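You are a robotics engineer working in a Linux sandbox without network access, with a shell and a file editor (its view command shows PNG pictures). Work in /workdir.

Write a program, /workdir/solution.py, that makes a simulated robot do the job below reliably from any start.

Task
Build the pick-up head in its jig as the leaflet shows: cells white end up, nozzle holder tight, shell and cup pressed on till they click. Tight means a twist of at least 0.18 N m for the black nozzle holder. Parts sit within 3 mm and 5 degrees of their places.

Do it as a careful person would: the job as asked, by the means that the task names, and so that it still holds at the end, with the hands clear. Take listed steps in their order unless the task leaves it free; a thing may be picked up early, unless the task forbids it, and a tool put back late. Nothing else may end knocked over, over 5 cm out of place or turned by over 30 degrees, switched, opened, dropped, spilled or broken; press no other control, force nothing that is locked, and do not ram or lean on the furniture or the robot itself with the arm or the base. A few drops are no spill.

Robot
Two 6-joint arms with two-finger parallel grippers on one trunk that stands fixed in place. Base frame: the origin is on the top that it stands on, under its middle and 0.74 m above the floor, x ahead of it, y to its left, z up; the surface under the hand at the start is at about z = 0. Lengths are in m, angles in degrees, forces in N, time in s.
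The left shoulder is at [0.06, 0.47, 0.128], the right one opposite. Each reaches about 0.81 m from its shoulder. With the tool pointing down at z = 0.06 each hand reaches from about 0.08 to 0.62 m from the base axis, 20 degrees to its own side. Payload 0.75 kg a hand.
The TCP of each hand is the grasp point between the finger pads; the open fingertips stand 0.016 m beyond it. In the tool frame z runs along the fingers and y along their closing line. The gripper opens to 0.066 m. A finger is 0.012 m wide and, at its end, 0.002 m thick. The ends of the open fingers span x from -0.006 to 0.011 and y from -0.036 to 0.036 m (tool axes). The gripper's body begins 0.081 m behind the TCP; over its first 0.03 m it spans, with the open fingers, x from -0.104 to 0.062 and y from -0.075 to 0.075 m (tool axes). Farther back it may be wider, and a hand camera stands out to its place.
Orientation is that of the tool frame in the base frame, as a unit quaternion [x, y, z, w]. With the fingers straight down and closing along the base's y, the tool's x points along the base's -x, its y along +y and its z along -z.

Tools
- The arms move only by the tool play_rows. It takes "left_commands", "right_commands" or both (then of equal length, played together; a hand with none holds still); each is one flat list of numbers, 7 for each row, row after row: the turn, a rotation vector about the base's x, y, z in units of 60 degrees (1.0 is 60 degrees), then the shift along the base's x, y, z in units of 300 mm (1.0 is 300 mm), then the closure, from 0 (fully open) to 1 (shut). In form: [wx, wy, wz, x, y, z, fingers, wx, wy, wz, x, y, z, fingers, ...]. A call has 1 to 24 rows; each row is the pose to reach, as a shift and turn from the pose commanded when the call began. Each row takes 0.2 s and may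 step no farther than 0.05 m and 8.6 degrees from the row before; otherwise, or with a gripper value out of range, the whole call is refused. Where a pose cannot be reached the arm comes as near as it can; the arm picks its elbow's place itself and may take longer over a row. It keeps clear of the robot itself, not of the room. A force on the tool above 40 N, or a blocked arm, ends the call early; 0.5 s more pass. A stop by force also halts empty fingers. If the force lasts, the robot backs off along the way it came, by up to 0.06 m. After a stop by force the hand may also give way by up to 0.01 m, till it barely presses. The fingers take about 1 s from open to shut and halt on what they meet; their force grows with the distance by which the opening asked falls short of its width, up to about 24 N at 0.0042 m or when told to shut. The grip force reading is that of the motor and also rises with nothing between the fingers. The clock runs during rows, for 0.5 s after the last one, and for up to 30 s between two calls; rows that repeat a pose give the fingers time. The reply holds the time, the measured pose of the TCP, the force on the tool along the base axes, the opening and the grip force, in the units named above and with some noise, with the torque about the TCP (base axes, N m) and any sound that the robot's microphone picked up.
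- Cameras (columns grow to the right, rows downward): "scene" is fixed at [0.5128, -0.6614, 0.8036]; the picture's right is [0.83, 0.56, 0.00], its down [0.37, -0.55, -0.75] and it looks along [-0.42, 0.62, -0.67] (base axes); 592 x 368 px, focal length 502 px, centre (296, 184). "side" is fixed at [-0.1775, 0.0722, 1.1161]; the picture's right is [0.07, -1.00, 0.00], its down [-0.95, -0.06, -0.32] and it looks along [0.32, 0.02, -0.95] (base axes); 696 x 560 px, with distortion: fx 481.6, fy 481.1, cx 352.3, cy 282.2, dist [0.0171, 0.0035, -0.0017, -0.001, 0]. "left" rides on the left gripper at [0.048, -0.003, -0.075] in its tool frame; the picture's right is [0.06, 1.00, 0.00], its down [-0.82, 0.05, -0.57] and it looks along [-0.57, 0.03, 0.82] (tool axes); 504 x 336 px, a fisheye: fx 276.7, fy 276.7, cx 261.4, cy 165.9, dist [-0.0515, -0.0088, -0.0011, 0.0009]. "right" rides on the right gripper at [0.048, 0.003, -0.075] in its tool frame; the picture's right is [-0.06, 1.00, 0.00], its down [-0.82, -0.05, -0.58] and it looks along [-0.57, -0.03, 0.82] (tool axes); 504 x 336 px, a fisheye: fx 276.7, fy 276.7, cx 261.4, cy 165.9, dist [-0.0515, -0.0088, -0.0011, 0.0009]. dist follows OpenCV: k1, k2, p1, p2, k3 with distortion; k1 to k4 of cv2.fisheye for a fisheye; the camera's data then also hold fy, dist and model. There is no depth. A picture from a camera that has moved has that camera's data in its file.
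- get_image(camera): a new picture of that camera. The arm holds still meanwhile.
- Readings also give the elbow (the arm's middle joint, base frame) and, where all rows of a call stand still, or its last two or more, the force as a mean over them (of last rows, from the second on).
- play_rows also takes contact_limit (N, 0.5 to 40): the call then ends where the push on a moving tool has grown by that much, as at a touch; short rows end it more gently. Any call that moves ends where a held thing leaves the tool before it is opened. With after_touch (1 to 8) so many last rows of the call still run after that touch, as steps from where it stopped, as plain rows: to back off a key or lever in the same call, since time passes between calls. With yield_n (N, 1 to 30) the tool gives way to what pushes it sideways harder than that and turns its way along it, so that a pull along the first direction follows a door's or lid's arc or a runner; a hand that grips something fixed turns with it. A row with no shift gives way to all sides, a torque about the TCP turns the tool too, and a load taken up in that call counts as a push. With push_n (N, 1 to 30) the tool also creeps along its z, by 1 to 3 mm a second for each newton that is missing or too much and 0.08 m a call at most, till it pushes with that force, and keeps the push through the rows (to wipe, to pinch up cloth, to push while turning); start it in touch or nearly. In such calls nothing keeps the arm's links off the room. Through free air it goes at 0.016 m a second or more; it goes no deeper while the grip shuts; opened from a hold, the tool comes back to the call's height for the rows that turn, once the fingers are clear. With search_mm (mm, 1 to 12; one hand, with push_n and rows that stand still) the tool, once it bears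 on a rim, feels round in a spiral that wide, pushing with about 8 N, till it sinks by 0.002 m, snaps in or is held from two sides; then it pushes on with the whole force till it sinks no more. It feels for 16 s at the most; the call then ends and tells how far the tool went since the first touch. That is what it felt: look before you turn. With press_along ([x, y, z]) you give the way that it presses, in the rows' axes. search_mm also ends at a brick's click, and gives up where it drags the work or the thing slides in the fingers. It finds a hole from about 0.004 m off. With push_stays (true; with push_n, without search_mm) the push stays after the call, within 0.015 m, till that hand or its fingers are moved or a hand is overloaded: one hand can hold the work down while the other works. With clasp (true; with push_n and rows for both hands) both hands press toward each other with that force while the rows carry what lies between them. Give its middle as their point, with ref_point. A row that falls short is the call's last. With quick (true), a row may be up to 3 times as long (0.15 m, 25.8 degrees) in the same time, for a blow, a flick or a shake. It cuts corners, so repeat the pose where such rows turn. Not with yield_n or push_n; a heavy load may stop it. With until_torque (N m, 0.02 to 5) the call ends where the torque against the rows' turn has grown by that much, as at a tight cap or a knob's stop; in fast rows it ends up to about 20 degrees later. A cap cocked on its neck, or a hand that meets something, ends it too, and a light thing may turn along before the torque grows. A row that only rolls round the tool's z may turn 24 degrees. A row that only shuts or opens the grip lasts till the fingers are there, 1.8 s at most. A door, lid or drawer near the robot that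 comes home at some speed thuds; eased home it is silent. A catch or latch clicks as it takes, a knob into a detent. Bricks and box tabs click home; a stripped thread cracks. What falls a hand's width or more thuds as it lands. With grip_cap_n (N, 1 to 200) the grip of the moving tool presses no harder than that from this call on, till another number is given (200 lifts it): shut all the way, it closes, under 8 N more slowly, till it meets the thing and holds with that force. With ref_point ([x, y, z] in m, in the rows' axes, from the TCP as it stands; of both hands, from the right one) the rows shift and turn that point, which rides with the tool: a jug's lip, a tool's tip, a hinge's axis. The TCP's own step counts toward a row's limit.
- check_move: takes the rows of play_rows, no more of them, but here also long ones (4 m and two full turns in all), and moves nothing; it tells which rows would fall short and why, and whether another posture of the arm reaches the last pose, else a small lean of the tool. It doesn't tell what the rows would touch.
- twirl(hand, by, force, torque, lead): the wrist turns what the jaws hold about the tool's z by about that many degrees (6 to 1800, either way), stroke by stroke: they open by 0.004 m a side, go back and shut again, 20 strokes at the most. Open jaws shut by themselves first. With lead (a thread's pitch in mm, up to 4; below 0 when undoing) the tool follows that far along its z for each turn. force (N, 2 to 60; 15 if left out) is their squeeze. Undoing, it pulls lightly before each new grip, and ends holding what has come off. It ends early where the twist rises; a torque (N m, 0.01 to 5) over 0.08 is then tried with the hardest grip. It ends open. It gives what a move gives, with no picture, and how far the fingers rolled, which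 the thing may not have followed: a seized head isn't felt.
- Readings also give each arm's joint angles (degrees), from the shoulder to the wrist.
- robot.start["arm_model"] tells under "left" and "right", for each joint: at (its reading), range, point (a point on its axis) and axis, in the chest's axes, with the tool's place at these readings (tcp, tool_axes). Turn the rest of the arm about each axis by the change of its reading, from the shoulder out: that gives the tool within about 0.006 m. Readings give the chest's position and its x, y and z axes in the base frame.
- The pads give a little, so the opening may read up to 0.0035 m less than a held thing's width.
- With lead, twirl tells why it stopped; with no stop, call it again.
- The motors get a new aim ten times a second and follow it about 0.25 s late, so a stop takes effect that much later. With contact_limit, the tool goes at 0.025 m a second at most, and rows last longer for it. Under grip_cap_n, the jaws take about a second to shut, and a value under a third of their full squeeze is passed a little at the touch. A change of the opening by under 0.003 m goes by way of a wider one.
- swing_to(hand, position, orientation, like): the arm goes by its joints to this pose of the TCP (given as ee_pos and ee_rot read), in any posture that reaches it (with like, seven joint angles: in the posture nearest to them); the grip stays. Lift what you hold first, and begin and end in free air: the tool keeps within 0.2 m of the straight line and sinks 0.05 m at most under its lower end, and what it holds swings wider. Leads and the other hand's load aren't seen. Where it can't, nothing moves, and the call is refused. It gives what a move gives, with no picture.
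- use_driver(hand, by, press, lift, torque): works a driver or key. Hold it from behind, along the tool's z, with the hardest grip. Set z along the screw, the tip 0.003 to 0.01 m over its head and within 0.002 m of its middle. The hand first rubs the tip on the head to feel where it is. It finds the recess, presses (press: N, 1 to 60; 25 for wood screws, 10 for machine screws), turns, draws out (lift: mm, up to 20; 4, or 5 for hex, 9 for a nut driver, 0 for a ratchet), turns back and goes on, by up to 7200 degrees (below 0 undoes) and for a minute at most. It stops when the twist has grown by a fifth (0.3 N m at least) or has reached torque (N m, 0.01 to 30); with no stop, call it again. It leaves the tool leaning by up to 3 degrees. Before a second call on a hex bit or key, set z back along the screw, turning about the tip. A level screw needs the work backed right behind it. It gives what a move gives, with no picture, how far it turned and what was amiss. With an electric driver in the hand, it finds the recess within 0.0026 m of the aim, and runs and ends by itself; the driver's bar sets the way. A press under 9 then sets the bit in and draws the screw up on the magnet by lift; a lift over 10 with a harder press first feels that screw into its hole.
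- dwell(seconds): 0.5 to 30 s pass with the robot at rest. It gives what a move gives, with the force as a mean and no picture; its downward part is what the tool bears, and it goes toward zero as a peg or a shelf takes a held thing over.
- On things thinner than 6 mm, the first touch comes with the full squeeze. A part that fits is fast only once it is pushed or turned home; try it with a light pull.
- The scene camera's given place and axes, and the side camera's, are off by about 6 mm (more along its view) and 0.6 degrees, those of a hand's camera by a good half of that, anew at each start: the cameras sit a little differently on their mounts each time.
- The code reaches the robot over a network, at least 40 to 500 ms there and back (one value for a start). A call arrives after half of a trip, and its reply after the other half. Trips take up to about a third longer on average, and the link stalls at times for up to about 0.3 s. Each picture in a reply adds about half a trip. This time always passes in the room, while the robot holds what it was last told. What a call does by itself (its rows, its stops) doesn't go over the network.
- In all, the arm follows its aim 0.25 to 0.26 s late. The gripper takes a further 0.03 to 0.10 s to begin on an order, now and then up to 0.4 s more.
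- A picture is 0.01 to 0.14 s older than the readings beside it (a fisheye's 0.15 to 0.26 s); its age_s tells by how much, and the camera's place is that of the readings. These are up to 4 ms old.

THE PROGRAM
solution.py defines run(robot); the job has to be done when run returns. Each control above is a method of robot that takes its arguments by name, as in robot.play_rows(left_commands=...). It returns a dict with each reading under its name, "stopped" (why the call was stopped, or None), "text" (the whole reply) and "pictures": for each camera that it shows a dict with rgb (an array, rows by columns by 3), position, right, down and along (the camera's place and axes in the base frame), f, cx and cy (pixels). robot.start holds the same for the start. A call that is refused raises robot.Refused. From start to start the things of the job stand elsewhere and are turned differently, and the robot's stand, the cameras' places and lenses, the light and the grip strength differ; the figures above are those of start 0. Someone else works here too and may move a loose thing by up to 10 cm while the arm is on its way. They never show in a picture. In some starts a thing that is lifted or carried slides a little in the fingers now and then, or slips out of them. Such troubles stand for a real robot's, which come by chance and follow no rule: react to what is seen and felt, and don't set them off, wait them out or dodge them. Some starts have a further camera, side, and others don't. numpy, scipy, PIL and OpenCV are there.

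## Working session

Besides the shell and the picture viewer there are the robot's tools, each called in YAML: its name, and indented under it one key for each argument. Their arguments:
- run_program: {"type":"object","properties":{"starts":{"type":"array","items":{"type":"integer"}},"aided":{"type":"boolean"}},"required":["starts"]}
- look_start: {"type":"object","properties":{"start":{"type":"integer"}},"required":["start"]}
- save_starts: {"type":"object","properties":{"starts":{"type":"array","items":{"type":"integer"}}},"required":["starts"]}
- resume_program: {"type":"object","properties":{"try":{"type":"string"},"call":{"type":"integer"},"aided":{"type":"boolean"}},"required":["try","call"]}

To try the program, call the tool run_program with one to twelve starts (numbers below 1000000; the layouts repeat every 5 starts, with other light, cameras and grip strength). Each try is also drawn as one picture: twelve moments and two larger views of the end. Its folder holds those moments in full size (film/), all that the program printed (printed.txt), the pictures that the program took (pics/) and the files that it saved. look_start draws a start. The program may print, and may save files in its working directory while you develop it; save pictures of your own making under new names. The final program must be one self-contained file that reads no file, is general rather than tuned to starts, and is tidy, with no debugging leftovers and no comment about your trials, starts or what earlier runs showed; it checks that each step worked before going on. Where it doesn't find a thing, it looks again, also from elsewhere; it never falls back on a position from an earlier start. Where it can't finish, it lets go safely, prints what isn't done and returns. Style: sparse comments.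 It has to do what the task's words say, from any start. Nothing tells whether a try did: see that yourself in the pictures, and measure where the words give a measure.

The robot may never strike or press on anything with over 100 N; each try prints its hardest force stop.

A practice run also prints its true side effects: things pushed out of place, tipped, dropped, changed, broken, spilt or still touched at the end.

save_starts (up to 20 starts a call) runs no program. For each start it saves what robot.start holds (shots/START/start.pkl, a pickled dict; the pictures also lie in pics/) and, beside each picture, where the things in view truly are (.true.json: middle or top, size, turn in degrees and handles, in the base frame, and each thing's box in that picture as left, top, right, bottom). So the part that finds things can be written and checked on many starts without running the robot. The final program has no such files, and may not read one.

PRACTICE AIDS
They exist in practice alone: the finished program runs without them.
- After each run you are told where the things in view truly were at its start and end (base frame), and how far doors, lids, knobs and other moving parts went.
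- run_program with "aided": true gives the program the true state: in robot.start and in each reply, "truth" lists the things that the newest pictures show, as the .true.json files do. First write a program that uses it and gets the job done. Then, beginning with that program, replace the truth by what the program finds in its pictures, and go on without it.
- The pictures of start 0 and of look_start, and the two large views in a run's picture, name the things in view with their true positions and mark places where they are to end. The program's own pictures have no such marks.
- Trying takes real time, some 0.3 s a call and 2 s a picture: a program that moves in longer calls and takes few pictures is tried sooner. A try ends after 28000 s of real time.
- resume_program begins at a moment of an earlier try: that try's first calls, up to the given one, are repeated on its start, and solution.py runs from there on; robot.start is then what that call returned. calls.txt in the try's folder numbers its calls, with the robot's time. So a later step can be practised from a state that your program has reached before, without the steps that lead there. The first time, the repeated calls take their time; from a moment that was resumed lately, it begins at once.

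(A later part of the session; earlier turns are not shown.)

```bash
cd /workdir; ls; wc -l src/*.py; cat src/g_job.py
```

```text
ba.pkl
ba.py
ba0.pkl
bound.pkl
build.py
cam.py
e1.py
e2.py
ed.py
errm.py
explore.py
fing.py
jigba.py
kin.py
lst.py
mont.py
pics
plot.py
replay.py
runs
shots
show.sh
solution.py
src
src_v1
src_v2
src_v3
src_v4
src_v5
st.py
start0
t1.py
t10.py
t11.py
t12.py
t13.py
t14.py
t15.py
t16.py
t17.py
t18.py
t19.py
t2.py
t20.py
t21.py
t22.py
t23.py
t24.py
t25.py
t26.py
t27.py
t28.py
t29.py
t3.py
t30.py
t31.py
t32.py
t33.py
t34.py
t35.py
t36.py
t37.py
t38.py
t4.py
t40.py
t41.py
t42.py
t43.py
t44.py
t45.py
t46.py
t47.py
t5.py
t6.py
t7.py
t8.py
t9.py
tmp
v
x_all.py
x_cell.py
x_cup.py
x_drop.py
x_hold.py
x_id.py
x_lib.py
x_probe.py
x_probe2.py
x_ring.py
x_sag.py
x_screw.py
x_shell.py
x_survey.py
x_tq.py
x_tq2.py
x_tq3.py
   81 src/a_geom.py
  111 src/b_shapes.py
  174 src/c_view.py
  289 src/d_arm.py
  307 src/e_map.py
  121 src/f_room.py
  181 src/g_job.py
  588 src/h_job.py
   63 src/z_dev.py
 1915 total


STATIONS = [(0.22, 0.24, 180), (0.1, 0.27, -90), (0.12, 0.22, -90), (0.13, 0.15, -90), (0.14, 0.06, -90)]


class Bench:
    """Knows where the things are, and gets the hands from place to place among them."""

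    def __init__(self, robot):
        self.room, heard = Room(), []
        self.arms = [Arm(robot, "left", heard), Arm(robot, "right", heard)]
        self.jig, self.plate, self.rack, self.rest = map(Body, ("jig", "end plate", "rack", "rest"))
        self.jig.seated = self.plate.seated = True
        self.parts = [Body(kind) for kind in ("cell", "cell", "pump", "shell", "filter", "seal ring", "nozzle holder", "cup")]
        cell, other_cell, pump, self.shell, self.filter, self.ring, self.holder, self.cup = self.parts
        self.map = Map(self.arms, [self.jig, self.plate, self.rack, self.rest] + self.parts)
        racked = [(b, frame([0.045 * i - 0.0675, 0, 0.004])) for i, b in enumerate((self.filter, pump, cell, other_cell))]
        self.groups = [[(self.jig, np.eye(4)), (self.plate, frame(UP * 0.008))], [(self.rack, np.eye(4))] + racked,
                       [(self.ring, frame(UP * 0.012)), (self.rest, np.eye(4))]]
        self.groups += [[(b, np.eye(4))] for b in (self.shell, self.holder, self.cup)]

    def look(self, arm):
        """Updates the map by a new picture, and seeks in it what someone has moved."""
        view = self.map.observe(arm.picture())
        for group in self.groups[1:]:
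            body = group[0][0]
            if not body.taken and view.match.get(body) is not None and view.match[body] < 0.3:
                self.enter(view, [(b, offset) for b, offset in group if not b.taken], SURE)
        return view

    def sees(self, arm, body):
        return (self.look(arm).match.get(body) or 0) >= SEEN

    def others(self, part):
        return [b for b in self.map.known if b is not part and b.holder is None]

    def headroom(self, arm, pose):
        """How far a pose has to be raised to pass over everything that stands on the bench."""
        X, r = hand_balls(pose, arm.opening)
        if arm.load:
            ends = apply(pose @ arm.load.place, [0 * UP, arm.load.height * UP])
            X, r = np.vstack([X, ends]), np.r_[r, 0.005, 0.005]
        tops = [b.middle[2] + b.height / 2 + 0.02 - 1.5 * (np.linalg.norm((X - b.middle)[:, :2], axis=1) - r - 0.05).clip(0)
                for b in self.others(None)]
        return max(0, (np.max(tops + [0.085 + 0 * r], 0) + r - X[:, 2]).max())

    def overhead(self, arm, q):
        pose = arm.true_pose(q)
        lifts = np.linspace(self.headroom(arm, pose), 0, 6)
        return next((p for p in (eased(arm, raised(pose, h), q) for h in lifts) if p is not None), q)

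    def route(self, arm, end):
        """Joint readings for the way across the bench, round the mast where it is in the way."""
        near, far = (eased(arm, pointing_down([0.17, y * arm.side, 0.14], -arm.side * 70 * DEG)) for y in (0.15, -0.06))
        routes = []
        for stops in ([], [near], [far], [near, far], [far, near]):
            keys = [arm.q] + [np.r_[q[:5], arm.q[5]] for q in stops[:1]] + [np.r_[q[:5], end[5]] for q in stops] + [end]
            path = [self.overhead(arm, q) for q in [arm.q] + [q for a, b in zip(keys, keys[1:]) for q in arm.line(a, b, 0.03)]]
            crowding = [self.room.crowding(arm, q, arm.opening) for q in path]
            worst = max(max(crowding) - max(crowding[0], crowding[-1]), 0.3)
            routes.append((worst + 0.01 * len(path), worst, path))
            if worst == 0.3:
                break
        _, worst, path = min(routes, key=lambda r: r[0])
        say('  route', len(routes), [round(r[1], 2) for r in routes], len(path))
        if worst > 4:
            raise Trouble(f"the {arm.name} arm finds no way")
        return path

    def travel(self, arm, goal, stay_up=False):
        """Up, across and down to a pose."""
        self.map.refresh()
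        end = eased(arm, goal)
        if end is None:
            raise Trouble(f"the {arm.name} arm cannot reach {goal[:3, 3].round(3)}")
        across = self.route(arm, end)
        down = [] if stay_up else arm.line(across[-1], end, 0.012)
        arm.follow(arm.line(arm.q, across[0], 0.015) + across[1:] + down, 0.25)
        self.map.refresh()

    def station(self, arm, x, y, facing, z=0.24):
        self.travel(arm, pointing_down([x, y * arm.side, z], facing * arm.side * DEG))

    def park(self, arm):
        self.station(arm, 0.28, 0.38, -30, 0.28)

    def parked(self, arm):
        return np.linalg.norm(arm.pose[:3, 3] - [0.28, 0.38 * arm.side, 0.28]) < 0.06

    def engage(self, arm):
        """Gets the other arm out of this one's way."""
        for other in self.arms:
            if other is not arm and not self.parked(other):
                self.park(other)

    def may_be(self, body, spots):
        """Where a thing may be: not behind the leaflet, nor at its twin's place, nor the shell on the jig's bright plate."""
        rivals = [b for b in self.others(body) if b.kind == body.kind or (body, b) == (self.shell, self.jig)]
        return np.all([self.room.behind(spots) < 0.01] + [b.distance(spots) > 0.02 for b in rivals], 0)

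    def enter(self, view, group, needed, stances=(np.eye(4),)):
        """Puts a group into the map if the view shows it, with at least this share of its edges matching."""
        body, offset = group[0]
        score, pose = self.map.discover(view, group, stances, lambda spots: self.may_be(body, spots))
        if score < 0.45:
            return False
        before = [part.place for part, _ in group]
        body.fallen = body.taken or pose[2, 2] < 0.5
        rows = self.map.hand_rows(view.arm, view.q, pose[:3, 3]) * np.array([1, 1, 0, 0, 0, 1])[:, None]
        self.map.put(body, pose @ offset, spread(6, 3, 8, 5) if body.fallen else spread(6, 0.1, 0.1, 4), rows)
        for part, place in group[1:]:
            self.map.put_on(part, body, inv(offset) @ place, spread(0.4, 0.1, 0.03 if part is self.plate else 0.4, 0.7))
        for part, _ in group:
            view.match[part] = part is self.rest or self.map.track(view, part)
        say('  enter', body.kind, score, view.match[body], body.middle / MM, body.pose[:3, 2])
        if (view.match[body] or 0) >= needed:
            return True
        for (part, _), place in zip(group, before):
            self.map.put(part, place, spread(2, 0.1, 0.1, 2))
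        return False

    def enter_missing(self, view):
        for group in self.groups:
            if group[0][0].place is None:
                self.enter(view, group, SEEN)

    def survey(self):
        for arm in self.arms:
            away = arm.pose[:3, 3] - arm.shoulder
            x, y, _ = arm.shoulder + away * min(1, 0.4 / np.hypot(*away[:2]))
            arm.glide(frame([min(x, 0.32), y, max(arm.pose[2, 3], 0.28)], arm.pose[:3, :3]))
            self.park(arm)
        seen = []
        for arm in self.arms:
            views = []
            for station in STATIONS:
                self.station(arm, *station)
                views.append(arm.picture())
            self.park(arm)
            arm.find_cast(views)
            arm.calibrate(views)
            for view in views:
                self.enter_missing(self.map.observe(view))
            seen += views
        for view in seen:
            self.map.refresh(view)
        self.room.find_leaflet(seen, self.map.known)
        for body in self.map.known:
            if not self.may_be(body, body.pose[:3, 3]):
                self.map.forget(body)
        for view in seen:
            self.enter_missing(view)

    def spot(self, view, part, needed):
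        """Seeks a part all over a view, where it was laid out and on the bare table."""
        for group in self.groups:
            left = [(b, offset) for b, offset in group if b is part or not b.taken]
            if part in dict(left) and len(left) > 1 and self.enter(view, left, needed) and (view.match[part] or 0) >= SEEN:
                return True
        self.map.forget(part)
        return part is not self.plate and self.enter(view, [(part, np.eye(4))], needed, part.stances())

    def scan(self):
        """Views from where the hands are, and then from all over the bench."""
        for arm in sorted(self.arms, key=self.parked):
            if not self.parked(arm):
                yield self.look(arm)
            self.engage(arm)
            for station in STATIONS[::-1] + [(SHOULDER_X + 0.12 * self.room.side, 0.2, -90)]:
                self.station(arm, *station)
                yield self.look(arm)

    def seek(self, part):
        """Looks round till a view shows a part for sure, or else makes do with a fair likeness."""
        views = []
        for view in self.scan():
            views.append(view)
            if self.spot(view, part, SURE):
                return
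        if not any(self.spot(view, part, SEEN) for view in views):
            raise Trouble(f"the {part.kind} is nowhere to be seen")
```

```bash
cd /workdir; cat src/f_room.py; cat ed.py; cat build.py
```

```text
# Balls (x, y, z, radius) for the hand behind its fingers, the robot's leaning mast and the arms' feet.
HAND = np.array([[-85, 0, -105, 26], [-50, 0, -100, 24], [48, 0, -85, 15], [0, 0, -110, 36],
                 [0, 58, -97, 20], [0, -58, -97, 20], [0, 0, -160, 28], [0, 0, -210, 30]]) * MM
TRUNK = np.array([[0, 0, 0.012, 0.046], [0, 0, 0.05, 0.034]]
                 + [[0.02 - 0.32 * z, 0, z, 0.018] for z in np.arange(0.06, 0.5, 0.015)]
                 + [[x, y, z, r] for y in (-0.47, 0.47) for x, z, r in
                    ((0.06, 0.03, 0.065), (0.06, 0.12, 0.05), (0.06, 0.19, 0.03), (-0.07, 0.02, 0.05))])
# Going by its readings, the robot keeps these balls (four on each finger, then the hand's)
# off its mast and off these drums (x, y, half length, radius, top).
GUARDED = np.array([[4, 0, 12, 11], [3, 3, -8, 17], [0, 5, -30, 24], [1, 7, -54, 33],
                    [-3, 53, -91, 30], [-94, 8, -114, 23], [-55, 1, -118, 22], [54, 5, -84, 11]]) * MM
MAST = np.array([[17, 0, 54], [-142, 0, 500]]) * MM
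DRUMS = np.array([[50, 470, 0, 105, 85], [78, 470, 0, 99, 81], [-53, 470, 46, 60, 94], [0, 0, 0, 48, 54]]) * MM
SHOULDER_X = 0.06
LEAFLET_WIDTH = 0.42
JIG_TO_WALL = 0.575


def hand_balls(pose, opening):
    z = np.array([16, 8, 0, -8, -16, -30, -45, -65])
    back, front = np.interp(z, [-40, 16], [-21, -2]), np.interp(z, [-40, 16], [21, 10])
    thick = np.interp(z, [-45, 16], [30, 2])
    fingers = [np.c_[x * MM, s * (y * MM + opening / 2), z * MM, 0 * z]
               for x in (back, (back + front) / 2, front) for y in (0 * z, thick) for s in (-1, 1)]
    balls = np.vstack(fingers + [HAND])
    return apply(pose, balls[:, :3]), balls[:, 3]


def leave(arm, q, opening):
    """How far the arm is from where the robot refuses to go."""
    tool, joints, _ = arm.chain(q)
    balls = GUARDED + np.outer(np.arange(len(GUARDED)) < 4, [0, opening / 2, 0, 0])
    forearm = np.linspace(joints[2], apply(tool, -0.214 * UP), 12)
    X = np.vstack([apply(tool, balls[:, :3]), apply(tool, balls[:, :3] * [1, -1, 1]), forearm]) * [1, arm.side, 1]
    x, y, z = X.T[..., None]
    side = np.hypot((abs(x - DRUMS[:, 0]) - DRUMS[:, 2]).clip(0), y - DRUMS[:, 1]) - DRUMS[:, 3]
    drums = np.hypot(side.clip(0), (z - DRUMS[:, 4]).clip(0)) + np.maximum(side, z - DRUMS[:, 4]).clip(None, 0)
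    mast = np.linalg.norm(np.cross(X - MAST[0], unit(MAST[1] - MAST[0])), axis=1) - 0.017
    return (np.c_[drums, mast].min(1) - np.r_[balls[:, 3], balls[:, 3], np.full(9, 0.053), 0.045, 0.033, 0.033]).min()


class Room:
    """What the hands must keep clear of: the robot's trunk and the leaflets, which lean before or behind it."""

    def __init__(self):
        self.rows = np.arange(-0.34, 0.345, 0.005)
        self.side, self.foot = 0, np.full(len(self.rows), 0.28)

    def sheets(self, views, bodies, side):
        """Straight sheets on one side of the robot, each with how much of what looks like paper it covers."""
        columns = np.arange(0.09, 0.4, 0.005)
        spots = np.stack(np.meshgrid(SHOULDER_X + side * columns, self.rows, [0.0]), -1)[:, :, 0]
        seen = [(view.sees(view.project(spots)) & ~hidden(view.pose[:3, 3], spots, bodies))
                / np.linalg.norm(spots - view.pose[:3, 3], axis=-1) ** 4 for view in views]
        votes = sum(s * contrast(view.sample(view.tones, view.project(spots)), WHITE, TABLE) for s, view in zip(seen, views))
        behind = np.cumsum((votes / (sum(seen) + 20))[:, ::-1], 1)[:, ::-1]
        for middle in self.rows[::2]:
            rows = np.flatnonzero(abs(self.rows - middle) < LEAFLET_WIDTH / 2)
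            for slant in np.arange(-0.25, 0.26, 0.05):
                feet = columns[:, None] + slant * (self.rows[rows] - middle)
                scores = behind[rows, np.searchsorted(columns, feet).clip(0, len(columns) - 1)].sum(1)
                yield scores.max(), side, columns[scores.argmax()], middle, slant

    def find_leaflet(self, views, bodies):
        score, self.side, foot, middle, slant = max(max(self.sheets(views, bodies, side)) for side in (1, -1))
        say('leaflet', score, self.side, foot, middle, slant)
        beyond = (abs(self.rows - middle) - LEAFLET_WIDTH / 2 - 0.02).clip(0)
        self.foot = np.minimum(foot - 0.015 + slant * (self.rows - middle) + 3 * beyond, 0.28)

    def behind(self, X):
        """How far points lie behind the leaflet's face."""
        out = X[..., 0] - SHOULDER_X
        return ((self.side * out if self.side else abs(out)) - np.interp(X[..., 1], self.rows, self.foot) - 0.52 * X[..., 2]) * 0.89

    def crowding(self, arm, q, opening, bodies=()):
        """Zero for a hand with room all round, about one where it comes close to touching something."""
        pose = arm.true_pose(q)
        X, r = hand_balls(pose, opening)
        trunk = (np.linalg.norm(X[:, None] - TRUNK[:, :3], axis=-1) - TRUNK[:, 3] - r[:, None]).min()
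        leaflet = -(self.behind(X) + r).max()
        wanted = 0.007 + r * 0.4
        lacks = [(0.03 - trunk) / 0.015, (0.015 - leaflet) / 0.015, (0.4 * r - X[:, 2] + r).max() / 0.004,
                 (0.015 + arm.caution - leave(arm, q, opening)) / 0.008]
        lacks += [((wanted - b.distance(X) + r) / wanted).max() for b in bodies if np.linalg.norm(b.middle - pose[:3, 3]) < 0.17 + b.radius]
        return (np.clip(lacks, 0, None) ** 2).sum()


def hidden(eye, spots, bodies):
    """Which spots lie behind one of the bodies."""
    to = (spots - eye).reshape(-1, 3)
    depth = np.min([s.cast(apply(inv(b.pose), eye), unit(to) @ b.pose[:3, :3])[0] for b in bodies for s in b.solids]
                   + [np.full(len(to), np.inf)], 0)
    return (depth < np.linalg.norm(to, axis=1)).reshape(spots.shape[:-1])


def elbow_out(arm, q):
    """How far the upper arm sticks out sideways beyond the room that it has."""
    return (0.025 - 0.3 * np.sin(q[1])) * np.sin(q[0]) * arm.side + 0.045 * abs(np.cos(q[0])) - arm.elbow_room


def swung(pose, point, turn):
    return frame(point, rot(turn)) @ frame(-point) @ pose


def raised(pose, height):
    return frame(UP * height) @ pose


def pointing_down(point, yaw):
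    return frame(point, rot(UP * yaw) @ DOWN)


def eased(arm, pose, near=None):
    """Joint readings for a pose, with the hand leaning as far as it takes to reach it or to keep the elbow in."""
    axis = unit(np.cross(UP, pose[:3, 3] - arm.shoulder)) * (-1 if arm.joints_for(pose, near) is None else 1)
    for lean in np.arange(0, 50, 2) * DEG:
        q = arm.joints_for(swung(pose, pose[:3, 3], axis * lean), near)
        if q is not None and elbow_out(arm, q) < 0:
            return q
def sub(f,a,b,n=1):
    s=open(f).read(); assert s.count(a)>=1,(f,a); open(f,'w').write(s.replace(a,b) if n==0 else s.replace(a,b,n))
def between(f,a,b,new):
    s=open(f).read(); i=s.index(a); j=s.index(b,i) if b else len(s); open(f,'w').write(s[:i]+new+s[j:])
A,B,C,D,E,F,G,H,Z=['src/'+n+'.py' for n in 'a_geom b_shapes c_view d_arm e_map f_room g_job h_job z_dev'.split()]
import sys,glob,base64,re
main=sys.argv[1] if len(sys.argv)>1 else None
fs=[f for f in sorted(glob.glob('src/*.py')) if 'z_dev' not in f]
s=''.join(open(f).read() for f in fs)
if main:
    s+=open('src/z_dev.py').read()
    if len(sys.argv)>2: s+='STATE = %r\n'%base64.b64encode(open(sys.argv[2],'rb').read())
    s+=open(main).read()
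else:
    s=''.join(l for l in s.splitlines(True) if not re.match(r'\s*(say|cv2\.imwrite|checkpoint)\(',l))
open('solution.py','w').write(s)
```

```bash
cd /workdir; sed -n 1,300p src/h_job.py
```

```text
# Width between the pads, opening to come with, TCP height on the part and its axis ahead of the TCP, how far off that it may be
# held, height of the hold when it lies, lift to clear, and the opening and the height at which the fingertips can push it down.
Grip = namedtuple("Grip", "width opening height ahead play waist lift straddle top")
GRIPS = {"cell": Grip(0.014, 0.03, 0.043, 0.0025, 0.004, 0.036, 0.032, 0.002, 0.0492),
         "pump": Grip(0.0155, 0.031, 0.046, 0.002, 0.003, 0.035, 0.032, 0.008, 0.046),
         "shell": Grip(0.046, 0.064, 0.046, 0.0025, 0.012, 0.04, 0.045, 0.032, 0.0561),
         "filter": Grip(0.014, 0.03, 0.029, 0.004, 0.002, 0.017, 0.025, 0.002, 0.024),
         "seal ring": Grip(0.0045, 0.066, 0.0025, 0.005, 0, 0.0025, 0.025, 0.027, 0.005),
         "nozzle holder": Grip(0.032, 0.054, 0.024, 0.0, 0.004, 0.015, 0.05, 0.022, 0.022),
         "cup": Grip(0.0147, 0.034, 0.019, 0.004, 0.002, 0.008, 0.025, 0.011, 0.018)}
# The body that takes a part, the part's place in it, how far it goes in from the mouth, and how far the hand goes with it.
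Seat = namedtuple("Seat", "base place depth lead_in")
RING_WALL = 0.0152
THREAD = 0.0055
TIGHT = 0.235
RELAY = dict.fromkeys(GRIPS, 7.0) | {"seal ring": 2.5}
PECKS = np.array([[0, 0], [0, 0], [0, 0], [0.8, 0], [-0.8, 0], [0, 0.8], [0, -0.8], [0, 0],
                  [1.1, 1.1], [-1.1, -1.1], [1.1, -1.1], [-1.1, 1.1], [2, 0], [-2, 0], [0, 2], [0, -2]]) * MM


def seat_in(base, x, y, z, depth, lead_in):
    return Seat(base, frame(np.array([x, y, z]) * MM), depth * MM, lead_in * MM)


def holds_on(part):
    """Poses of the hand in a part's own axes, each with its cost."""
    grip, ring = GRIPS[part.kind], part.kind == "seal ring"
    if part.pose[2, 2] < 0.7 and not ring:
        for lean in np.radians([-55, 50, -48, -65, -90, -130]):
            depth = min(TIP, (grip.width / 2 - 0.002 - 0.005 * abs(np.cos(lean))) / abs(np.sin(lean)))
            yield 0.0, frame(UP * grip.waist, rot([0, lean, 0]) @ DOWN) @ frame([-0.0047, 0, depth - TIP])
        return
    ways = [(lean, 0) for lean in (6, 12, 20, 28, 36)] + [(lean, grip.play) for lean in (28, 36, 44)]
    for lean, aside in [(0, 0)] + [(s * lean * DEG, s * aside) for lean, aside in ways for s in (1, -1)]:
        # The ring would squash, so the fingertips pinch it by its wall, which they hold well only when nearly upright.
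        point = np.array([grip.ahead, 0, 0]) + ring * np.array([0, RING_WALL, TIP + 0.003 * abs(np.tan(lean))])
        cost = (lean / ((4.5 if ring else 22) * DEG)) ** 2 + 0.3 * (lean != 0) + 0.5 * (aside != 0)
        yield cost, frame([aside, 0, grip.height], rot([0, lean, 0]) @ DOWN) @ frame(-point)


class Job(Bench):
    def __init__(self, robot):
        super().__init__(robot)
        plate, shell = self.plate, self.shell
        seats = [seat_in(plate, 9.6, 9.5, 6, 13.2, 8), seat_in(plate, 9.6, -9.5, 6, 13.2, 8), seat_in(plate, -9.4, 0, 6.2, 13, 7),
                 seat_in(plate, 0, 0, 12.2, 7, 6), seat_in(shell, 0, 0, 56, 14, 8), seat_in(shell, 0, 0, 56.1, 14, 3),
                 seat_in(shell, 0, 0, 61, 9, 5), seat_in(self.holder, 0, 0, 44.2, 6.8, 6)]
        self.seats, self.to_do = dict(zip(self.parts, seats)), list(self.parts)
        self.seats[plate] = seat_in(self.jig, 0, 0, 8, 0, 0)

    def home(self, part):
        return self.seats[part].base.pose @ self.seats[part].place

    def entry(self, part):
        """A part's pose in its seat when the hand lets it go."""
        return raised(self.home(part), self.seats[part].depth - self.seats[part].lead_in)

    def awkwardness(self, arm, pose, lift, opening, part, haste=0.05):
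        """The cost of having the hand at a pose and lift above it; infinite where the arm cannot."""
        low = arm.joints_for(pose)
        high = None if low is None else arm.joints_for(raised(pose, lift), low)
        if high is None or any(elbow_out(arm, q) > 0 or leave(arm, q, opening) < arm.caution for q in (low, high)):
            return np.inf
        near = [b for b in self.others(part) if part is not self.ring or b not in (self.rest, self.shell, self.filter)]
        strain = (low[5] / (130 * DEG)) ** 4 + (low[3] / (60 * DEG)) ** 2 + max(0, (52 * DEG - high[2]) / (9 * DEG)) ** 2
        strain += max(0, (35 * DEG - low[4]) / (4 * DEG)) ** 2
        crowding = max(self.room.crowding(arm, low, opening, near), self.room.crowding(arm, high, opening))
        return 3 * crowding + 0.3 * strain + 4 * pose[2, 1] ** 2 + haste * abs(low[5] - arm.q[5])

    def best_turn(self, arm, part, held, goal):
        """The cost and the best turn about the vertical for a part, held so, at a goal."""
        grip = GRIPS[part.kind]
        return min((self.awkwardness(arm, goal @ standing(0, 0, turn) @ inv(held), grip.lift, grip.width + 0.008, part)
                    + 5 * (part is self.shell and turn != 0), turn) for turn in part.turns())

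    def plan_grasp(self, arm, part):
        """The cost of taking a part to its seat, or to the other arm, and the hand's pose for it in the part's own axes."""
        grip, best = GRIPS[part.kind], (np.inf, None)
        for cost, hold in holds_on(part):
            onward = None
            for turn in part.turns() if cost < best[0] else []:
                T = standing(0, 0, turn) @ hold
                total = cost + self.awkwardness(arm, part.pose @ T, grip.lift, grip.opening, part)
                total += sum(3 * (np.linalg.norm(gap(part.pose @ T, miss) / spread(20, 20, 25, 25)) < 1) for miss in part.bad_holds)
                if part is self.ring:
                    # A ring that leans on something is free at its low side.
                    total += 4 * (part.pose[2, :2] @ unit(T[:2, 3]) + np.hypot(*part.pose[2, :2]))
                if total < best[0]:
                    if onward is None or part.kind not in ROUND:
                        onward = min(self.best_turn(arm, part, inv(T), self.entry(part))[0], RELAY[part.kind])
                    best = min(best, (total + onward, T), key=lambda c: c[0])
        return best

    def take_hold(self, arm, part):
        """Enters a part as held: the pads have centred it and set it parallel to themselves."""
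        held = inv(arm.pose) @ part.pose
        pivot = apply(held, UP * np.clip(apply(inv(held), [0.004, 0, 0.008])[2], 0, part.height))
        if part.kind in ROUND:
            axis = held[:3, 2]
            turn = np.cross(axis, unit(axis * [1, 0, 1]))
        else:
            face = held[:3, abs(held[1, :2]).argmax()]
            turn = np.cross(face * np.sign(face[1]), [0, 1, 0])
        aside = RING_WALL * (part is self.ring) - pivot[1]
        self.map.put(part, frame([0, aside, 0]) @ swung(held, pivot, turn), np.zeros(6), holder=arm)
        self.map.loosen(part, 0.6 if part is self.ring else 1.0, 0.25)
        arm.load, part.taken, part.fallen = part, True, False
        for group in self.groups:
            for body in [b for b, _ in group if not b.taken] if part in dict(group) else []:
                self.map.loosen(body, 1.5, 0.1)

    def holds(self, arm, part):
        return abs(arm.opening - GRIPS[part.kind].width) < min(0.0027, 0.6 * GRIPS[part.kind].width)

    def check_load(self, arm):
        """Looks at what the hand holds, which may have slid or gone."""
        part = arm.load
        if not self.holds(arm, part):
            raise Trouble(f"the {part.kind} is not between the fingers")
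        self.map.loosen(part, 0.15, 0.03)
        self.look(arm)

    def fetch(self, part):
        """Takes a part up with the arm that suits it best, and gives that arm."""
        grip = GRIPS[part.kind]
        for _ in range(6):
            if part.place is None:
                self.seek(part)
            if part is self.shell:
                self.square_up(part)
            cost, hold, arm = min((self.plan_grasp(arm, part) + (arm,) for arm in self.arms), key=lambda p: p[0])
            if cost == np.inf:
                raise Trouble(f"the {part.kind} is out of reach")
            say('pick', part.kind, arm.name, round(cost, 2), 'lean', np.arccos(-hold[2, 2]) / DEG, 'yaw', heading(part.pose @ hold) / DEG + 180)
            self.engage(arm)
            arm.closure = 1 - grip.opening / FULL_OPENING
            planned = part.pose
            try:
                self.travel(arm, raised(part.pose @ hold, grip.lift + 0.01), stay_up=True)
            except Trouble:
                part.bad_holds.append(planned @ hold)
                raise
            view = self.look(arm)
            if (view.match.get(part) or 0) < SEEN:
                self.map.forget(part)
                self.spot(view, part, SURE)
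                continue
            if np.linalg.norm(gap(part.pose, planned)[:3]) > 0.012:
                continue
            self.travel(arm, raised(part.pose @ hold, grip.lift))
            if not self.sees(arm, part) or self.awkwardness(arm, part.pose @ hold, grip.lift, grip.opening, part) > 1.5 * cost + 2:
                continue
            if part is self.ring:
                self.widen_gap(arm, hold)
            arm.sink(raised(part.pose @ hold, 0.01), 1.5 * MM)
            if not self.sees(arm, part):
                continue
            arm.sink(raised(part.pose @ hold, 0.004), 0.8 * MM)
            arm.sink(part.pose @ hold, 0.8 * MM)
            if self.close_on(arm, part, part.pose @ hold):
                self.take_hold(arm, part)
                say(' held', arm.opening, arm.reply[arm.name + '_grip_force'], part.place[:3, 3] / MM, part.place[:2, 2] / DEG)
                arm.glide(raised(arm.pose, grip.lift), 0.004)
                self.check_load(arm)
                return arm
            say(' MISSED', gap(arm.pose, part.pose @ hold) / U6, arm.opening, arm.force)
            part.bad_holds.append(arm.pose)
            self.map.forget(part)
            self.let_go(arm)
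            self.back_off(arm, grip.lift + 0.025)
        raise Trouble(f"the {part.kind} could not be picked up")

    def close_on(self, arm, part, goal):
        """Shuts the fingers on a part. False if something has stopped them too high, or if they miss it."""
        lying = part.pose[2, 2] < 0.7
        if lying and arm.force[2] < 5:
            arm.shove(np.r_[0, 0, -0.003, 0, 0, 0])
            arm.relax()
        if gap(arm.pose, goal)[2] > (0.0007 if part is self.ring else 0.002 if lying else 0.004):
            return False
        arm.grip(0)
        return self.holds(arm, part)

    def widen_gap(self, arm, hold):
        """Pushes the ring against the pin of its rest, so that a finger fits in at the other side."""
        ring = self.ring
        if ring.pose[2, 3] > 0.009 and ring.pose[2, 2] > 0.99:
            arm.sink(ring.pose @ hold @ frame([0, 0.0045, 0.003]), 2 * MM)
            arm.grip(0.043)
            ring.place = frame(-0.007 * arm.pose[:3, 1]) @ ring.place
            self.map.loosen(ring, 2, 0.1)
            arm.glide(raised(arm.pose, 0.035), 0.008)
            self.look(arm)
        arm.closure = 1 - 0.0102 / FULL_OPENING
        arm.glide(raised(ring.pose @ hold, 0.022), 0.008)
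        self.look(arm)

    def square_up(self, part):
        """Counts a square part's turn from the side that is nearest to its seat's."""
        turn = heading(inv(self.home(part)) @ part.pose)
        part.place = part.pose = part.pose @ standing(0, 0, wrap(turn, np.pi / 2) - turn)

    def carry(self, arm, part, goal):
        """Brings a held part to a little above a goal, looking at both on the way down."""
        height = self.headroom(arm, goal() @ inv(part.place))
        self.travel(arm, raised(goal() @ inv(part.place), 0.01), stay_up=True)
        self.check_load(arm)
        for level in np.linspace(height, 0.022, int(height / 0.04) + 2)[1:]:
            arm.glide(raised(goal() @ inv(part.place), level), 0.008)
            self.check_load(arm)

    def lower(self, arm, part, goal, depth):
        """Lowers a held part on a goal and that far beyond, or till it meets something. Gives how far beyond it got."""
        arm.sink(raised(goal() @ inv(part.place), 0.012), 1.5 * MM)
        self.check_load(arm)
        arm.sink(raised(goal() @ inv(part.place), 0.004), 0.9 * MM)
        free = arm.force[2]
        for _ in range(30):
            miss = gap(arm.pose @ part.place, goal())[:3]
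            say('  step', miss / MM, arm.force, tail(arm.reply))
            if miss[2] < -depth or arm.force[2] > free + 3:
                break
            arm.shove(np.r_[-0.5 * miss[:2] * (miss[2] > -0.002), -0.0013, 0, 0, 0])
        return -miss[2]

    def set_down(self, arm):
        """Puts what a hand holds on a free spot of the table: upright, or else lying so that a hand can lean sideways to it."""
        part, plans = arm.load, []
        spots = [np.array([x, y, 0]) for x in (0.15, 0.12, 0.09, 0.03, -0.02) for y in np.arange(-0.27, 0.28, 0.03)]
        spots.sort(key=lambda spot: np.linalg.norm(spot - [0.14, 0, 0]))
        for spot in spots:
            room = min(b.distance(spot + UP * 0.005) for b in self.others(part)) - part.radius
            if len(plans) < 24 and room > 0.022 and np.linalg.norm(spot) > 0.08:
                ways = [(0, heading(self.home(part)), np.eye(4))]
                ways += [(7, yaw, stance) for yaw in (0, np.pi) for stance in part.stances()[1:2]]
                for toll, yaw, stance in ways:
                    goal = standing(*spot[:2], yaw) @ stance
                    cost, turn = self.best_turn(arm, part, part.place, goal)
                    plans.append((cost + toll + 0.05 / room + 0.07 * len(plans), goal @ standing(0, 0, turn)))
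        cost, goal = min(plans, key=lambda p: p[0], default=(np.inf, None))
        if cost == np.inf:
            raise Trouble(f"there is no room to set the {part.kind} down")
        say('set down', part.kind, cost, goal[:3, 3] / MM, goal[2, 2])
        self.carry(arm, part, lambda: goal)
        self.lower(arm, part, lambda: goal, 0.005)
        level = np.array([1, 1, 0, 0, 0, 1])
        pose = nudged(goal, gap(arm.pose @ part.place, goal) * level)
        self.let_go(arm)
        part.bad_holds.append(arm.pose)
        self.map.put(part, pose, spread(2, 0.1, 0.1, 2), self.map.hand_rows(arm, arm.q, pose[:3, 3]) * level[:, None])
        self.back_off(arm, GRIPS[part.kind].lift)

    def insert(self, arm, part, turn):
        """Feels a held part into the mouth of its seat; where it meets the rim, lifts it and tries again."""
        seat = self.seats[part]

        def mouth(aside=(0, 0)):
            return frame([*aside, seat.depth]) @ self.home(part) @ standing(0, 0, turn)

        self.carry(arm, part, mouth)
        arm.listen()
        for aside in PECKS:
            depth = self.lower(arm, part, lambda: mouth(aside), seat.lead_in)
            if part is self.shell and abs(depth) < 0.004 and not arm.clicked:
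                arm.feel(0.003, 12)
                depth = -gap(arm.pose @ part.place, mouth())[2]
            if depth > min(0.5 * seat.lead_in, 0.004) or arm.clicked or part in (self.ring, self.holder, self.cup):
                return
            self.map.loosen(part, 0.7, 0.1)
            arm.glide(raised(mouth() @ inv(part.place), max(0.018, 0.012 - depth)), 0.008)
        raise Trouble(f"the {part.kind} does not go in")

    def press(self, arm, point, force):
        """Presses down, harder step by step, till something clicks or the force is reached."""
        for _ in range(int(force / 2)):
            if arm.clicked or arm.force[2] > force:
                break
            arm.lean_on(point, 3)
            say('  press', gap(arm.pose, frame(point))[:3] / MM, arm.force, tail(arm.reply))

    def let_go(self, arm):
        arm.relax()
        arm.grip(arm.opening + min(0.008, arm.opening))
        arm.load = None

    def back_off(self, arm, lift):
        arm.glide(raised(arm.pose, lift), 0.006)
        arm.grip(FULL_OPENING)

    def enter_seated(self, part, pose, sigma):
        """Enters a part as being in its seat, turned as in this pose."""
        seat, turn = self.seats[part], heading(inv(self.home(part)) @ pose)
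        turn -= 0 if part.kind in ROUND else wrap(turn, np.pi / 2)
        self.map.put_on(part, seat.base, seat.place @ standing(0, 0, turn), sigma)
        part.seated, part.fallen, part.missed = True, False, 0

    def deliver(self, part):
        """Takes a part to its seat and lets it go there, or sets it down for a better hold."""
```

```bash
cd /workdir; sed -n 300,600p src/h_job.py
```

```text
        """Takes a part to its seat and lets it go there, or sets it down for a better hold."""
        arm = self.fetch(part)
        cost, turn = self.best_turn(arm, part, part.place, self.entry(part))
        say('insert', part.kind, round(cost, 2))
        if cost > RELAY[part.kind] * (1 + part.relays):
            part.relays += 1
            return self.set_down(arm)
        self.insert(arm, part, turn)
        if part in (self.shell, self.cup):
            self.press(arm, (arm.pose @ part.place)[:3, 3], 15)
        part.clicked, pose = arm.clicked, arm.pose @ part.place
        self.let_go(arm)
        self.enter_seated(part, pose, spread(0.4, 3, 0.7, 0.5))
        self.back_off(arm, GRIPS[part.kind].lift)

    def vantage(self, part, tried):
        """Brings a hand to where its camera looks at a part's place aslant, between the open fingers, from a new side."""
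        spots = apply(self.home(part), np.outer(np.linspace(0.4, 1, 5), UP * part.height))
        front = [b for b in self.others(part) if b is not self.seats[part].base]
        poses = [pointing_down(spots[-1] + UP * 0.045, yaw) @ frame([0.05, 0, 0]) for yaw in ALL_ROUND[::3]]
        plans = [(self.awkwardness(arm, pose, 0.01, FULL_OPENING, None, 0.5) + 3 * hidden((pose @ arm.mount)[:3, 3], spots, front).mean()
                  + sum(4 * max(0, 1 - abs(wrap(heading(pose) - yaw))) for yaw in tried) + 4 * self.parked(arm), arm, pose)
                 for arm in self.arms for pose in poses]
        _, arm, pose = min(plans, key=lambda p: p[0])
        tried.append(heading(pose))
        self.engage(arm)
        arm.closure = 0.0
        self.travel(arm, pose)
        return arm

    def inspect(self, part):
        """Looks how a part sits. Gives the nudge from its place, or None if it is not at its seat."""
        seat, tried = self.seats[part], []
        home = seat.place @ standing(0, 0, heading(inv(self.home(part)) @ part.pose))
        guesses = [(raised(home, h), spread(0.3, 1.0, 0.5, 0.5)) for h in np.arange(0, seat.depth + 0.002, 0.003)]
        askew = [(nudged(home, np.r_[0, 0, seat.depth, rot(UP * a)[:, 0] * 15 * DEG]), spread(2.5, 3, 6, 2)) for a in ALL_ROUND[::9]]
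        if part is self.plate:
            guesses = askew = [(home @ standing(0, 0, turn), spread(0.4, 0.1, 0.03, 0.7)) for turn in part.turns()]
        if part is self.cup:
            guesses = [(home, spread(0.3, 0.3, 4, 0.5)), (raised(home, seat.depth), spread(0.5, 0.7, 5, 0.5))][:2 - part.clicked]
        if part is self.ring:
            guesses += [(nudged(home, np.r_[0, 0, 0.0095, rot(UP * a)[:, 0] * tilt * DEG]), spread(1, 0.7, 4, 0.5))
                        for a in ALL_ROUND[::9] for tilt in (17, 31)]
            guesses += [(raised(home, seat.depth), spread(2.5, 0.5, 3, 0.5))]
        while len(tried) < 3:
            self.map.put_on(part, seat.base, home, spread(0.4, 3, 0.7, 0.5))
            arm = self.vantage(part, tried)
            self.map.forget(part)
            view = self.look(arm)
            found = self.map.choose(view, part, seat.base, guesses) or len(tried) == 3 and self.map.choose(view, part, seat.base, askew)
            cv2.imwrite(f'i{len(LOG):03d}.jpg', overlay(view, self.map.known))
            say(' result', found and gap(part.pose, seat.base.pose @ home) / U6, truth(part.kind.split()[-1]))
            if found:
                return gap(part.pose, seat.base.pose @ home)
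        part.seated = part.clicked = False
        return None

    def push_down(self, part, force):
        """Presses a part into its seat with both fingertips, one of them on its high side."""
        straddle, top = GRIPS[part.kind][-2:]
        placed = inv(self.home(part)) @ part.pose
        rim = apply(placed, [rot(UP * a)[:, 0] * (straddle / 2 + 0.002) + UP * top for a in ALL_ROUND])
        crest = rim[(rim[:, 2] - np.hypot(*rim[:, :2].T)).argmax()]
        high, side = max(crest[2] - top, 0), heading(self.home(part)) + np.arctan2(crest[1], crest[0])
        # Where the ring hangs on the neck's top, the backs of the fingers first ease it over the edge.
        overhang = np.hypot(*apply(placed, UP * top / 2)[:2]) + RING_WALL * (1 - placed[2, 2])
        if part is self.ring and high > 0.01 and overhang > 0.0019:
            straddle, top, high = 0.0165, self.seats[part].depth, max(high + top - self.seats[part].depth, 0)
        plans = []
        for arm in self.arms:
            for turn in np.radians([90, -90, 70, -70, 110, -110, 45, -45, 135, -135]):
                pose = pointing_down(apply(self.home(part), UP * top), side + turn) @ frame([-0.004, 0, -TIP])
                cost = self.awkwardness(arm, pose, 0.04, straddle, part)
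                plans.append((cost + 2 * np.cos(turn) ** 2 + 2 * self.parked(arm), arm, inv(self.home(part)) @ pose))
        cost, arm, hold = min(plans, key=lambda p: p[0])
        say('push', part.kind, cost, arm.name, side / DEG, 'overhang', overhang, high)
        self.engage(arm)
        arm.closure = 1 - straddle / FULL_OPENING
        arm.listen()
        self.travel(arm, raised(self.home(part) @ hold, high + 0.025))
        self.look(arm)
        arm.sink(raised(self.home(part) @ hold, high + 0.005), 0.7 * MM)
        free = arm.force[2]
        for _ in range(20):
            miss = gap(arm.pose, self.home(part) @ hold)[:3]
            say('  step', miss / MM, arm.force, tail(arm.reply))
            if miss[2] < 0.0015 * (part is self.ring) or arm.force[2] > free + 5 or arm.clicked:
                break
            arm.shove(np.r_[-0.5 * miss[:2], -0.0015, 0, 0, 0])
        if part is not self.ring:
            self.press(arm, apply(self.home(part), UP * top), force)
        arm.relax()
        arm.grip(straddle + 0.0035)
        part.clicked = part.clicked or arm.clicked
        self.back_off(arm, 0.02 + part.height - top + high + 0.02 * (part is self.ring))

    def settle(self, part):
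        """Sees to it that a part that was let go sits in its place. False if it is not there."""
        # The cup can click on askew, so it always gets one more push after its click.
        level = part is not self.cup
        for force in (15, 18, 24, 30, 30, None):
            off = self.inspect(part)
            if off is None:
                return False
            if np.hypot(*off[3:5]) > 11 * DEG and part is not self.ring and not part.clicked:
                part.seated, part.fallen = False, True
                return False
            fast = part.clicked and not self.arms[0].popped or part not in (self.shell, self.cup) or force is None
            if off[2] < 0.0025 + THREAD * (part is self.holder) and np.hypot(*off[3:5]) < 4 * DEG and fast and (level or force is None):
                return True
            if force:
                self.push_down(part, force)
                level = level or fast
        raise Trouble(f"the {part.kind} does not go home")

    def plan_strokes(self):
        """The arm, the hand's first pose in the holder's axes and the length of the strokes that turn it."""
        holder, plans = self.holder, []
        holds = [pointing_down(UP * 0.0225, -yaw) for yaw in ALL_ROUND[::3]]
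        for arm in self.arms:
            costs = np.tile([self.awkwardness(arm, holder.pose @ hold, 0.035, 0.046, holder, 0) for hold in holds], 2)
            for span in (4, 8, 12):
                plans += [(costs[k:k + span + 2].max() - 0.04 * span + 0.1 * self.parked(arm), arm, hold, span * 15 * DEG)
                          for k, hold in enumerate(holds)]
        cost, arm, hold, stroke = min(plans, key=lambda p: p[0])
        say('strokes', cost, arm.name, stroke / DEG)
        if cost == np.inf:
            raise Trouble("the nozzle holder is out of reach")
        return arm, hold, stroke

    def centre_on(self, arm, part, hold):
        """Brings the open fingers down round a part."""
        for height, tolerance in ((0.012, 1.5 * MM), (0, 0.7 * MM)):
            if not self.sees(arm, part):
                raise Trouble(f"the {part.kind} is not where it was")
            arm.sink(raised(part.pose @ hold, height), tolerance)
        arm.relax()

    def screw_down(self):
        """Runs the holder down its thread in slow strokes and tightens it. False if the shell has come loose."""
        holder = self.holder
        arm, hold, stroke = self.plan_strokes()
        self.engage(arm)
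        arm.closure = 1 - 0.046 / FULL_OPENING
        arm.listen()
        self.travel(arm, raised(holder.pose @ hold, 0.035))
        arm.roll(3 * DEG)
        idle = arm.twist(10)
        self.centre_on(arm, holder, hold)
        first, snug = arm.q[5], 0
        for _ in range(int(5 * 2 * np.pi / stroke) + 6):
            twist = self.tighten(arm, idle) if snug or self.stroke(arm, first - stroke, idle) else 0
            arm.grip(0.046)
            # Where the pads slip again and again, a smaller margin has to do.
            if twist > max(TIGHT - 0.012 * snug, 0.198):
                self.back_off(arm, 0.045)
                return not arm.popped
            snug = (snug + 1) * (twist > 0.15)
            arm.roll(arm.q[5] - first)
            self.map.loosen(holder, 0.1, 0.5)
            self.look(arm)
            miss = gap(arm.pose, holder.pose @ hold)
            if np.hypot(*miss[:2]) > 1.3 * MM or abs(miss[2]) > 3 * MM:
                arm.glide(raised(holder.pose @ hold, 0.03), 0.008)
                self.centre_on(arm, holder, hold)
        raise Trouble("the nozzle holder does not come tight")

    def stroke(self, arm, end, idle):
        """Turns the holder with a light grip till the wrist is at this angle. True if it has met the ring."""
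        arm.grip(0, 12)
        if abs(arm.opening - GRIPS[self.holder.kind].width) > 0.002:
            return False
        for turn in np.diff(np.linspace(end, arm.q[5], int((arm.q[5] - end) / (50 * DEG)) + 2)):
            free = arm.roll(turn, 2.7 * DEG, until_torque=0.09)
            say(' roll', arm.q[5] / DEG, gap(arm.pose, self.holder.pose)[:3] / MM, arm.force, arm.reply[arm.name + '_wrist_torque'][2], arm.opening, tail(arm.reply))
            if not free or arm.twist(3) - idle > 0.085:
                return True
        return False

    def tighten(self, arm, idle):
        """Turns on in small steps, pressing so that the shell stays on, till it is tight or the pads slip. Gives the twist reached."""
        arm.grip(0)
        arm.lean_on(arm.pose[:3, 3], 9)
        twists, reached = [0], 0
        for step in range(20):
            arm.roll(1.3 * DEG)
            twists.append(arm.twist(4) - idle)
            if twists[-1] > TIGHT:
                twists.append(arm.twist(4) - idle)
            reached = max(reached, np.mean(twists[-2:]))
            say('  tighten', arm.q[5] / DEG, '%.3f' % twists[-1], '%.3f' % reached, gap(arm.pose, self.holder.pose)[:3] / MM, arm.force, arm.heard)
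            if reached > TIGHT or step > 3 and twists[-1] < max(reached - 0.06, 0.05):
                break
        if arm.popped:
            self.press(arm, arm.pose[:3, 3], 20)
        arm.relax()
        return reached

    def fasten(self):
        """Screws the holder on and sees that it is down on the ring."""
        checkpoint(self, 'screw')
        if not self.screw_down():
            self.push_down(self.holder, 30)
        off = self.inspect(self.holder)
        if off is None or off[2] > 0.003:
            raise Trouble("the nozzle holder is not down on the ring")

    def recover(self):
        """Gets the hands empty and clear after something went wrong."""
        for arm in self.arms:
            arm.dwell()
            part = arm.load
            if part and not self.holds(arm, part):
                arm.load, pose = None, arm.pose @ part.place
                self.map.forget(part)
                if np.hypot(*gap(pose, self.home(part))[:2]) < 0.015:
                    self.enter_seated(part, pose, spread(0.4, 3, 0.7, 0.5))
            if arm.load:
                self.set_down(arm)
            elif not self.parked(arm):
                self.let_go(arm)
                self.back_off(arm, max(self.headroom(arm, arm.pose), 0.005))

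    def mount(self, part):
        """Brings a part to its place and makes sure of it, whatever goes wrong on the way."""
        shaken = False
        for _ in range(10):
            try:
                if shaken:
                    self.recover()
                    shaken = False
                if not part.seated:
                    self.deliver(part)
                if part.seated and self.settle(part):
                    if part is self.holder:
                        self.fasten()
                    return self.enter_seated(part, part.pose, spread(0.15, 0.2, 0.1, 0.3))
            except Trouble as trouble:
                print(f"Fitting the {part.kind}: {trouble}.")
                say('TROUBLE', trouble, 'call', len(LOG))
                shaken = True
        raise Trouble(f"the {part.kind} could not be fitted")

    def build(self):
        if self.plate.place is None or self.inspect(self.plate) is None:
            self.seek(self.plate)
            if self.inspect(self.plate) is None:
                raise Trouble("the end plate is not in the jig")
        self.plate.seated = True
        for arm in self.arms:
            # The bench ends at a wall to the left of the leaflet.
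            if arm.side == self.room.side:
                arm.elbow_room = JIG_TO_WALL - abs(arm.shoulder[1] - self.jig.pose[1, 3]) - 0.035
        covers = {self.shell: self.parts[:3], self.holder: [self.filter, self.ring]}
        while self.to_do:
            checkpoint(self, str(8 - len(self.to_do)))
            for earlier in covers.get(self.to_do[0], []):
                if earlier.missed > 1:
                    self.mount(earlier)
            self.mount(self.to_do[0])
            self.to_do.pop(0)

    def withdraw(self):
        """Leaves the hands empty and clear, whatever state the job is in."""
        with suppress(Trouble):
            if self.to_do:
                self.recover()
        for arm in self.arms:
            with suppress(Trouble):
                if arm.load:
                    for _ in range(100):
                        if arm.force[2] < 6:
                            arm.shove(np.r_[0, 0, -0.003, 0, 0, 0])
                    self.let_go(arm)
                    self.back_off(arm, 0.05)
                if not self.parked(arm):
                    self.park(arm)


def run(robot):
    job = Job(robot)
    try:
        job.survey()
        job.build()
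        print("The pick-up head is built.")
    except Trouble as trouble:
        print(f"Gave up: {trouble}. Not fitted: {', '.join(part.kind for part in job.to_do)}.")
    finally:
        job.withdraw()
```

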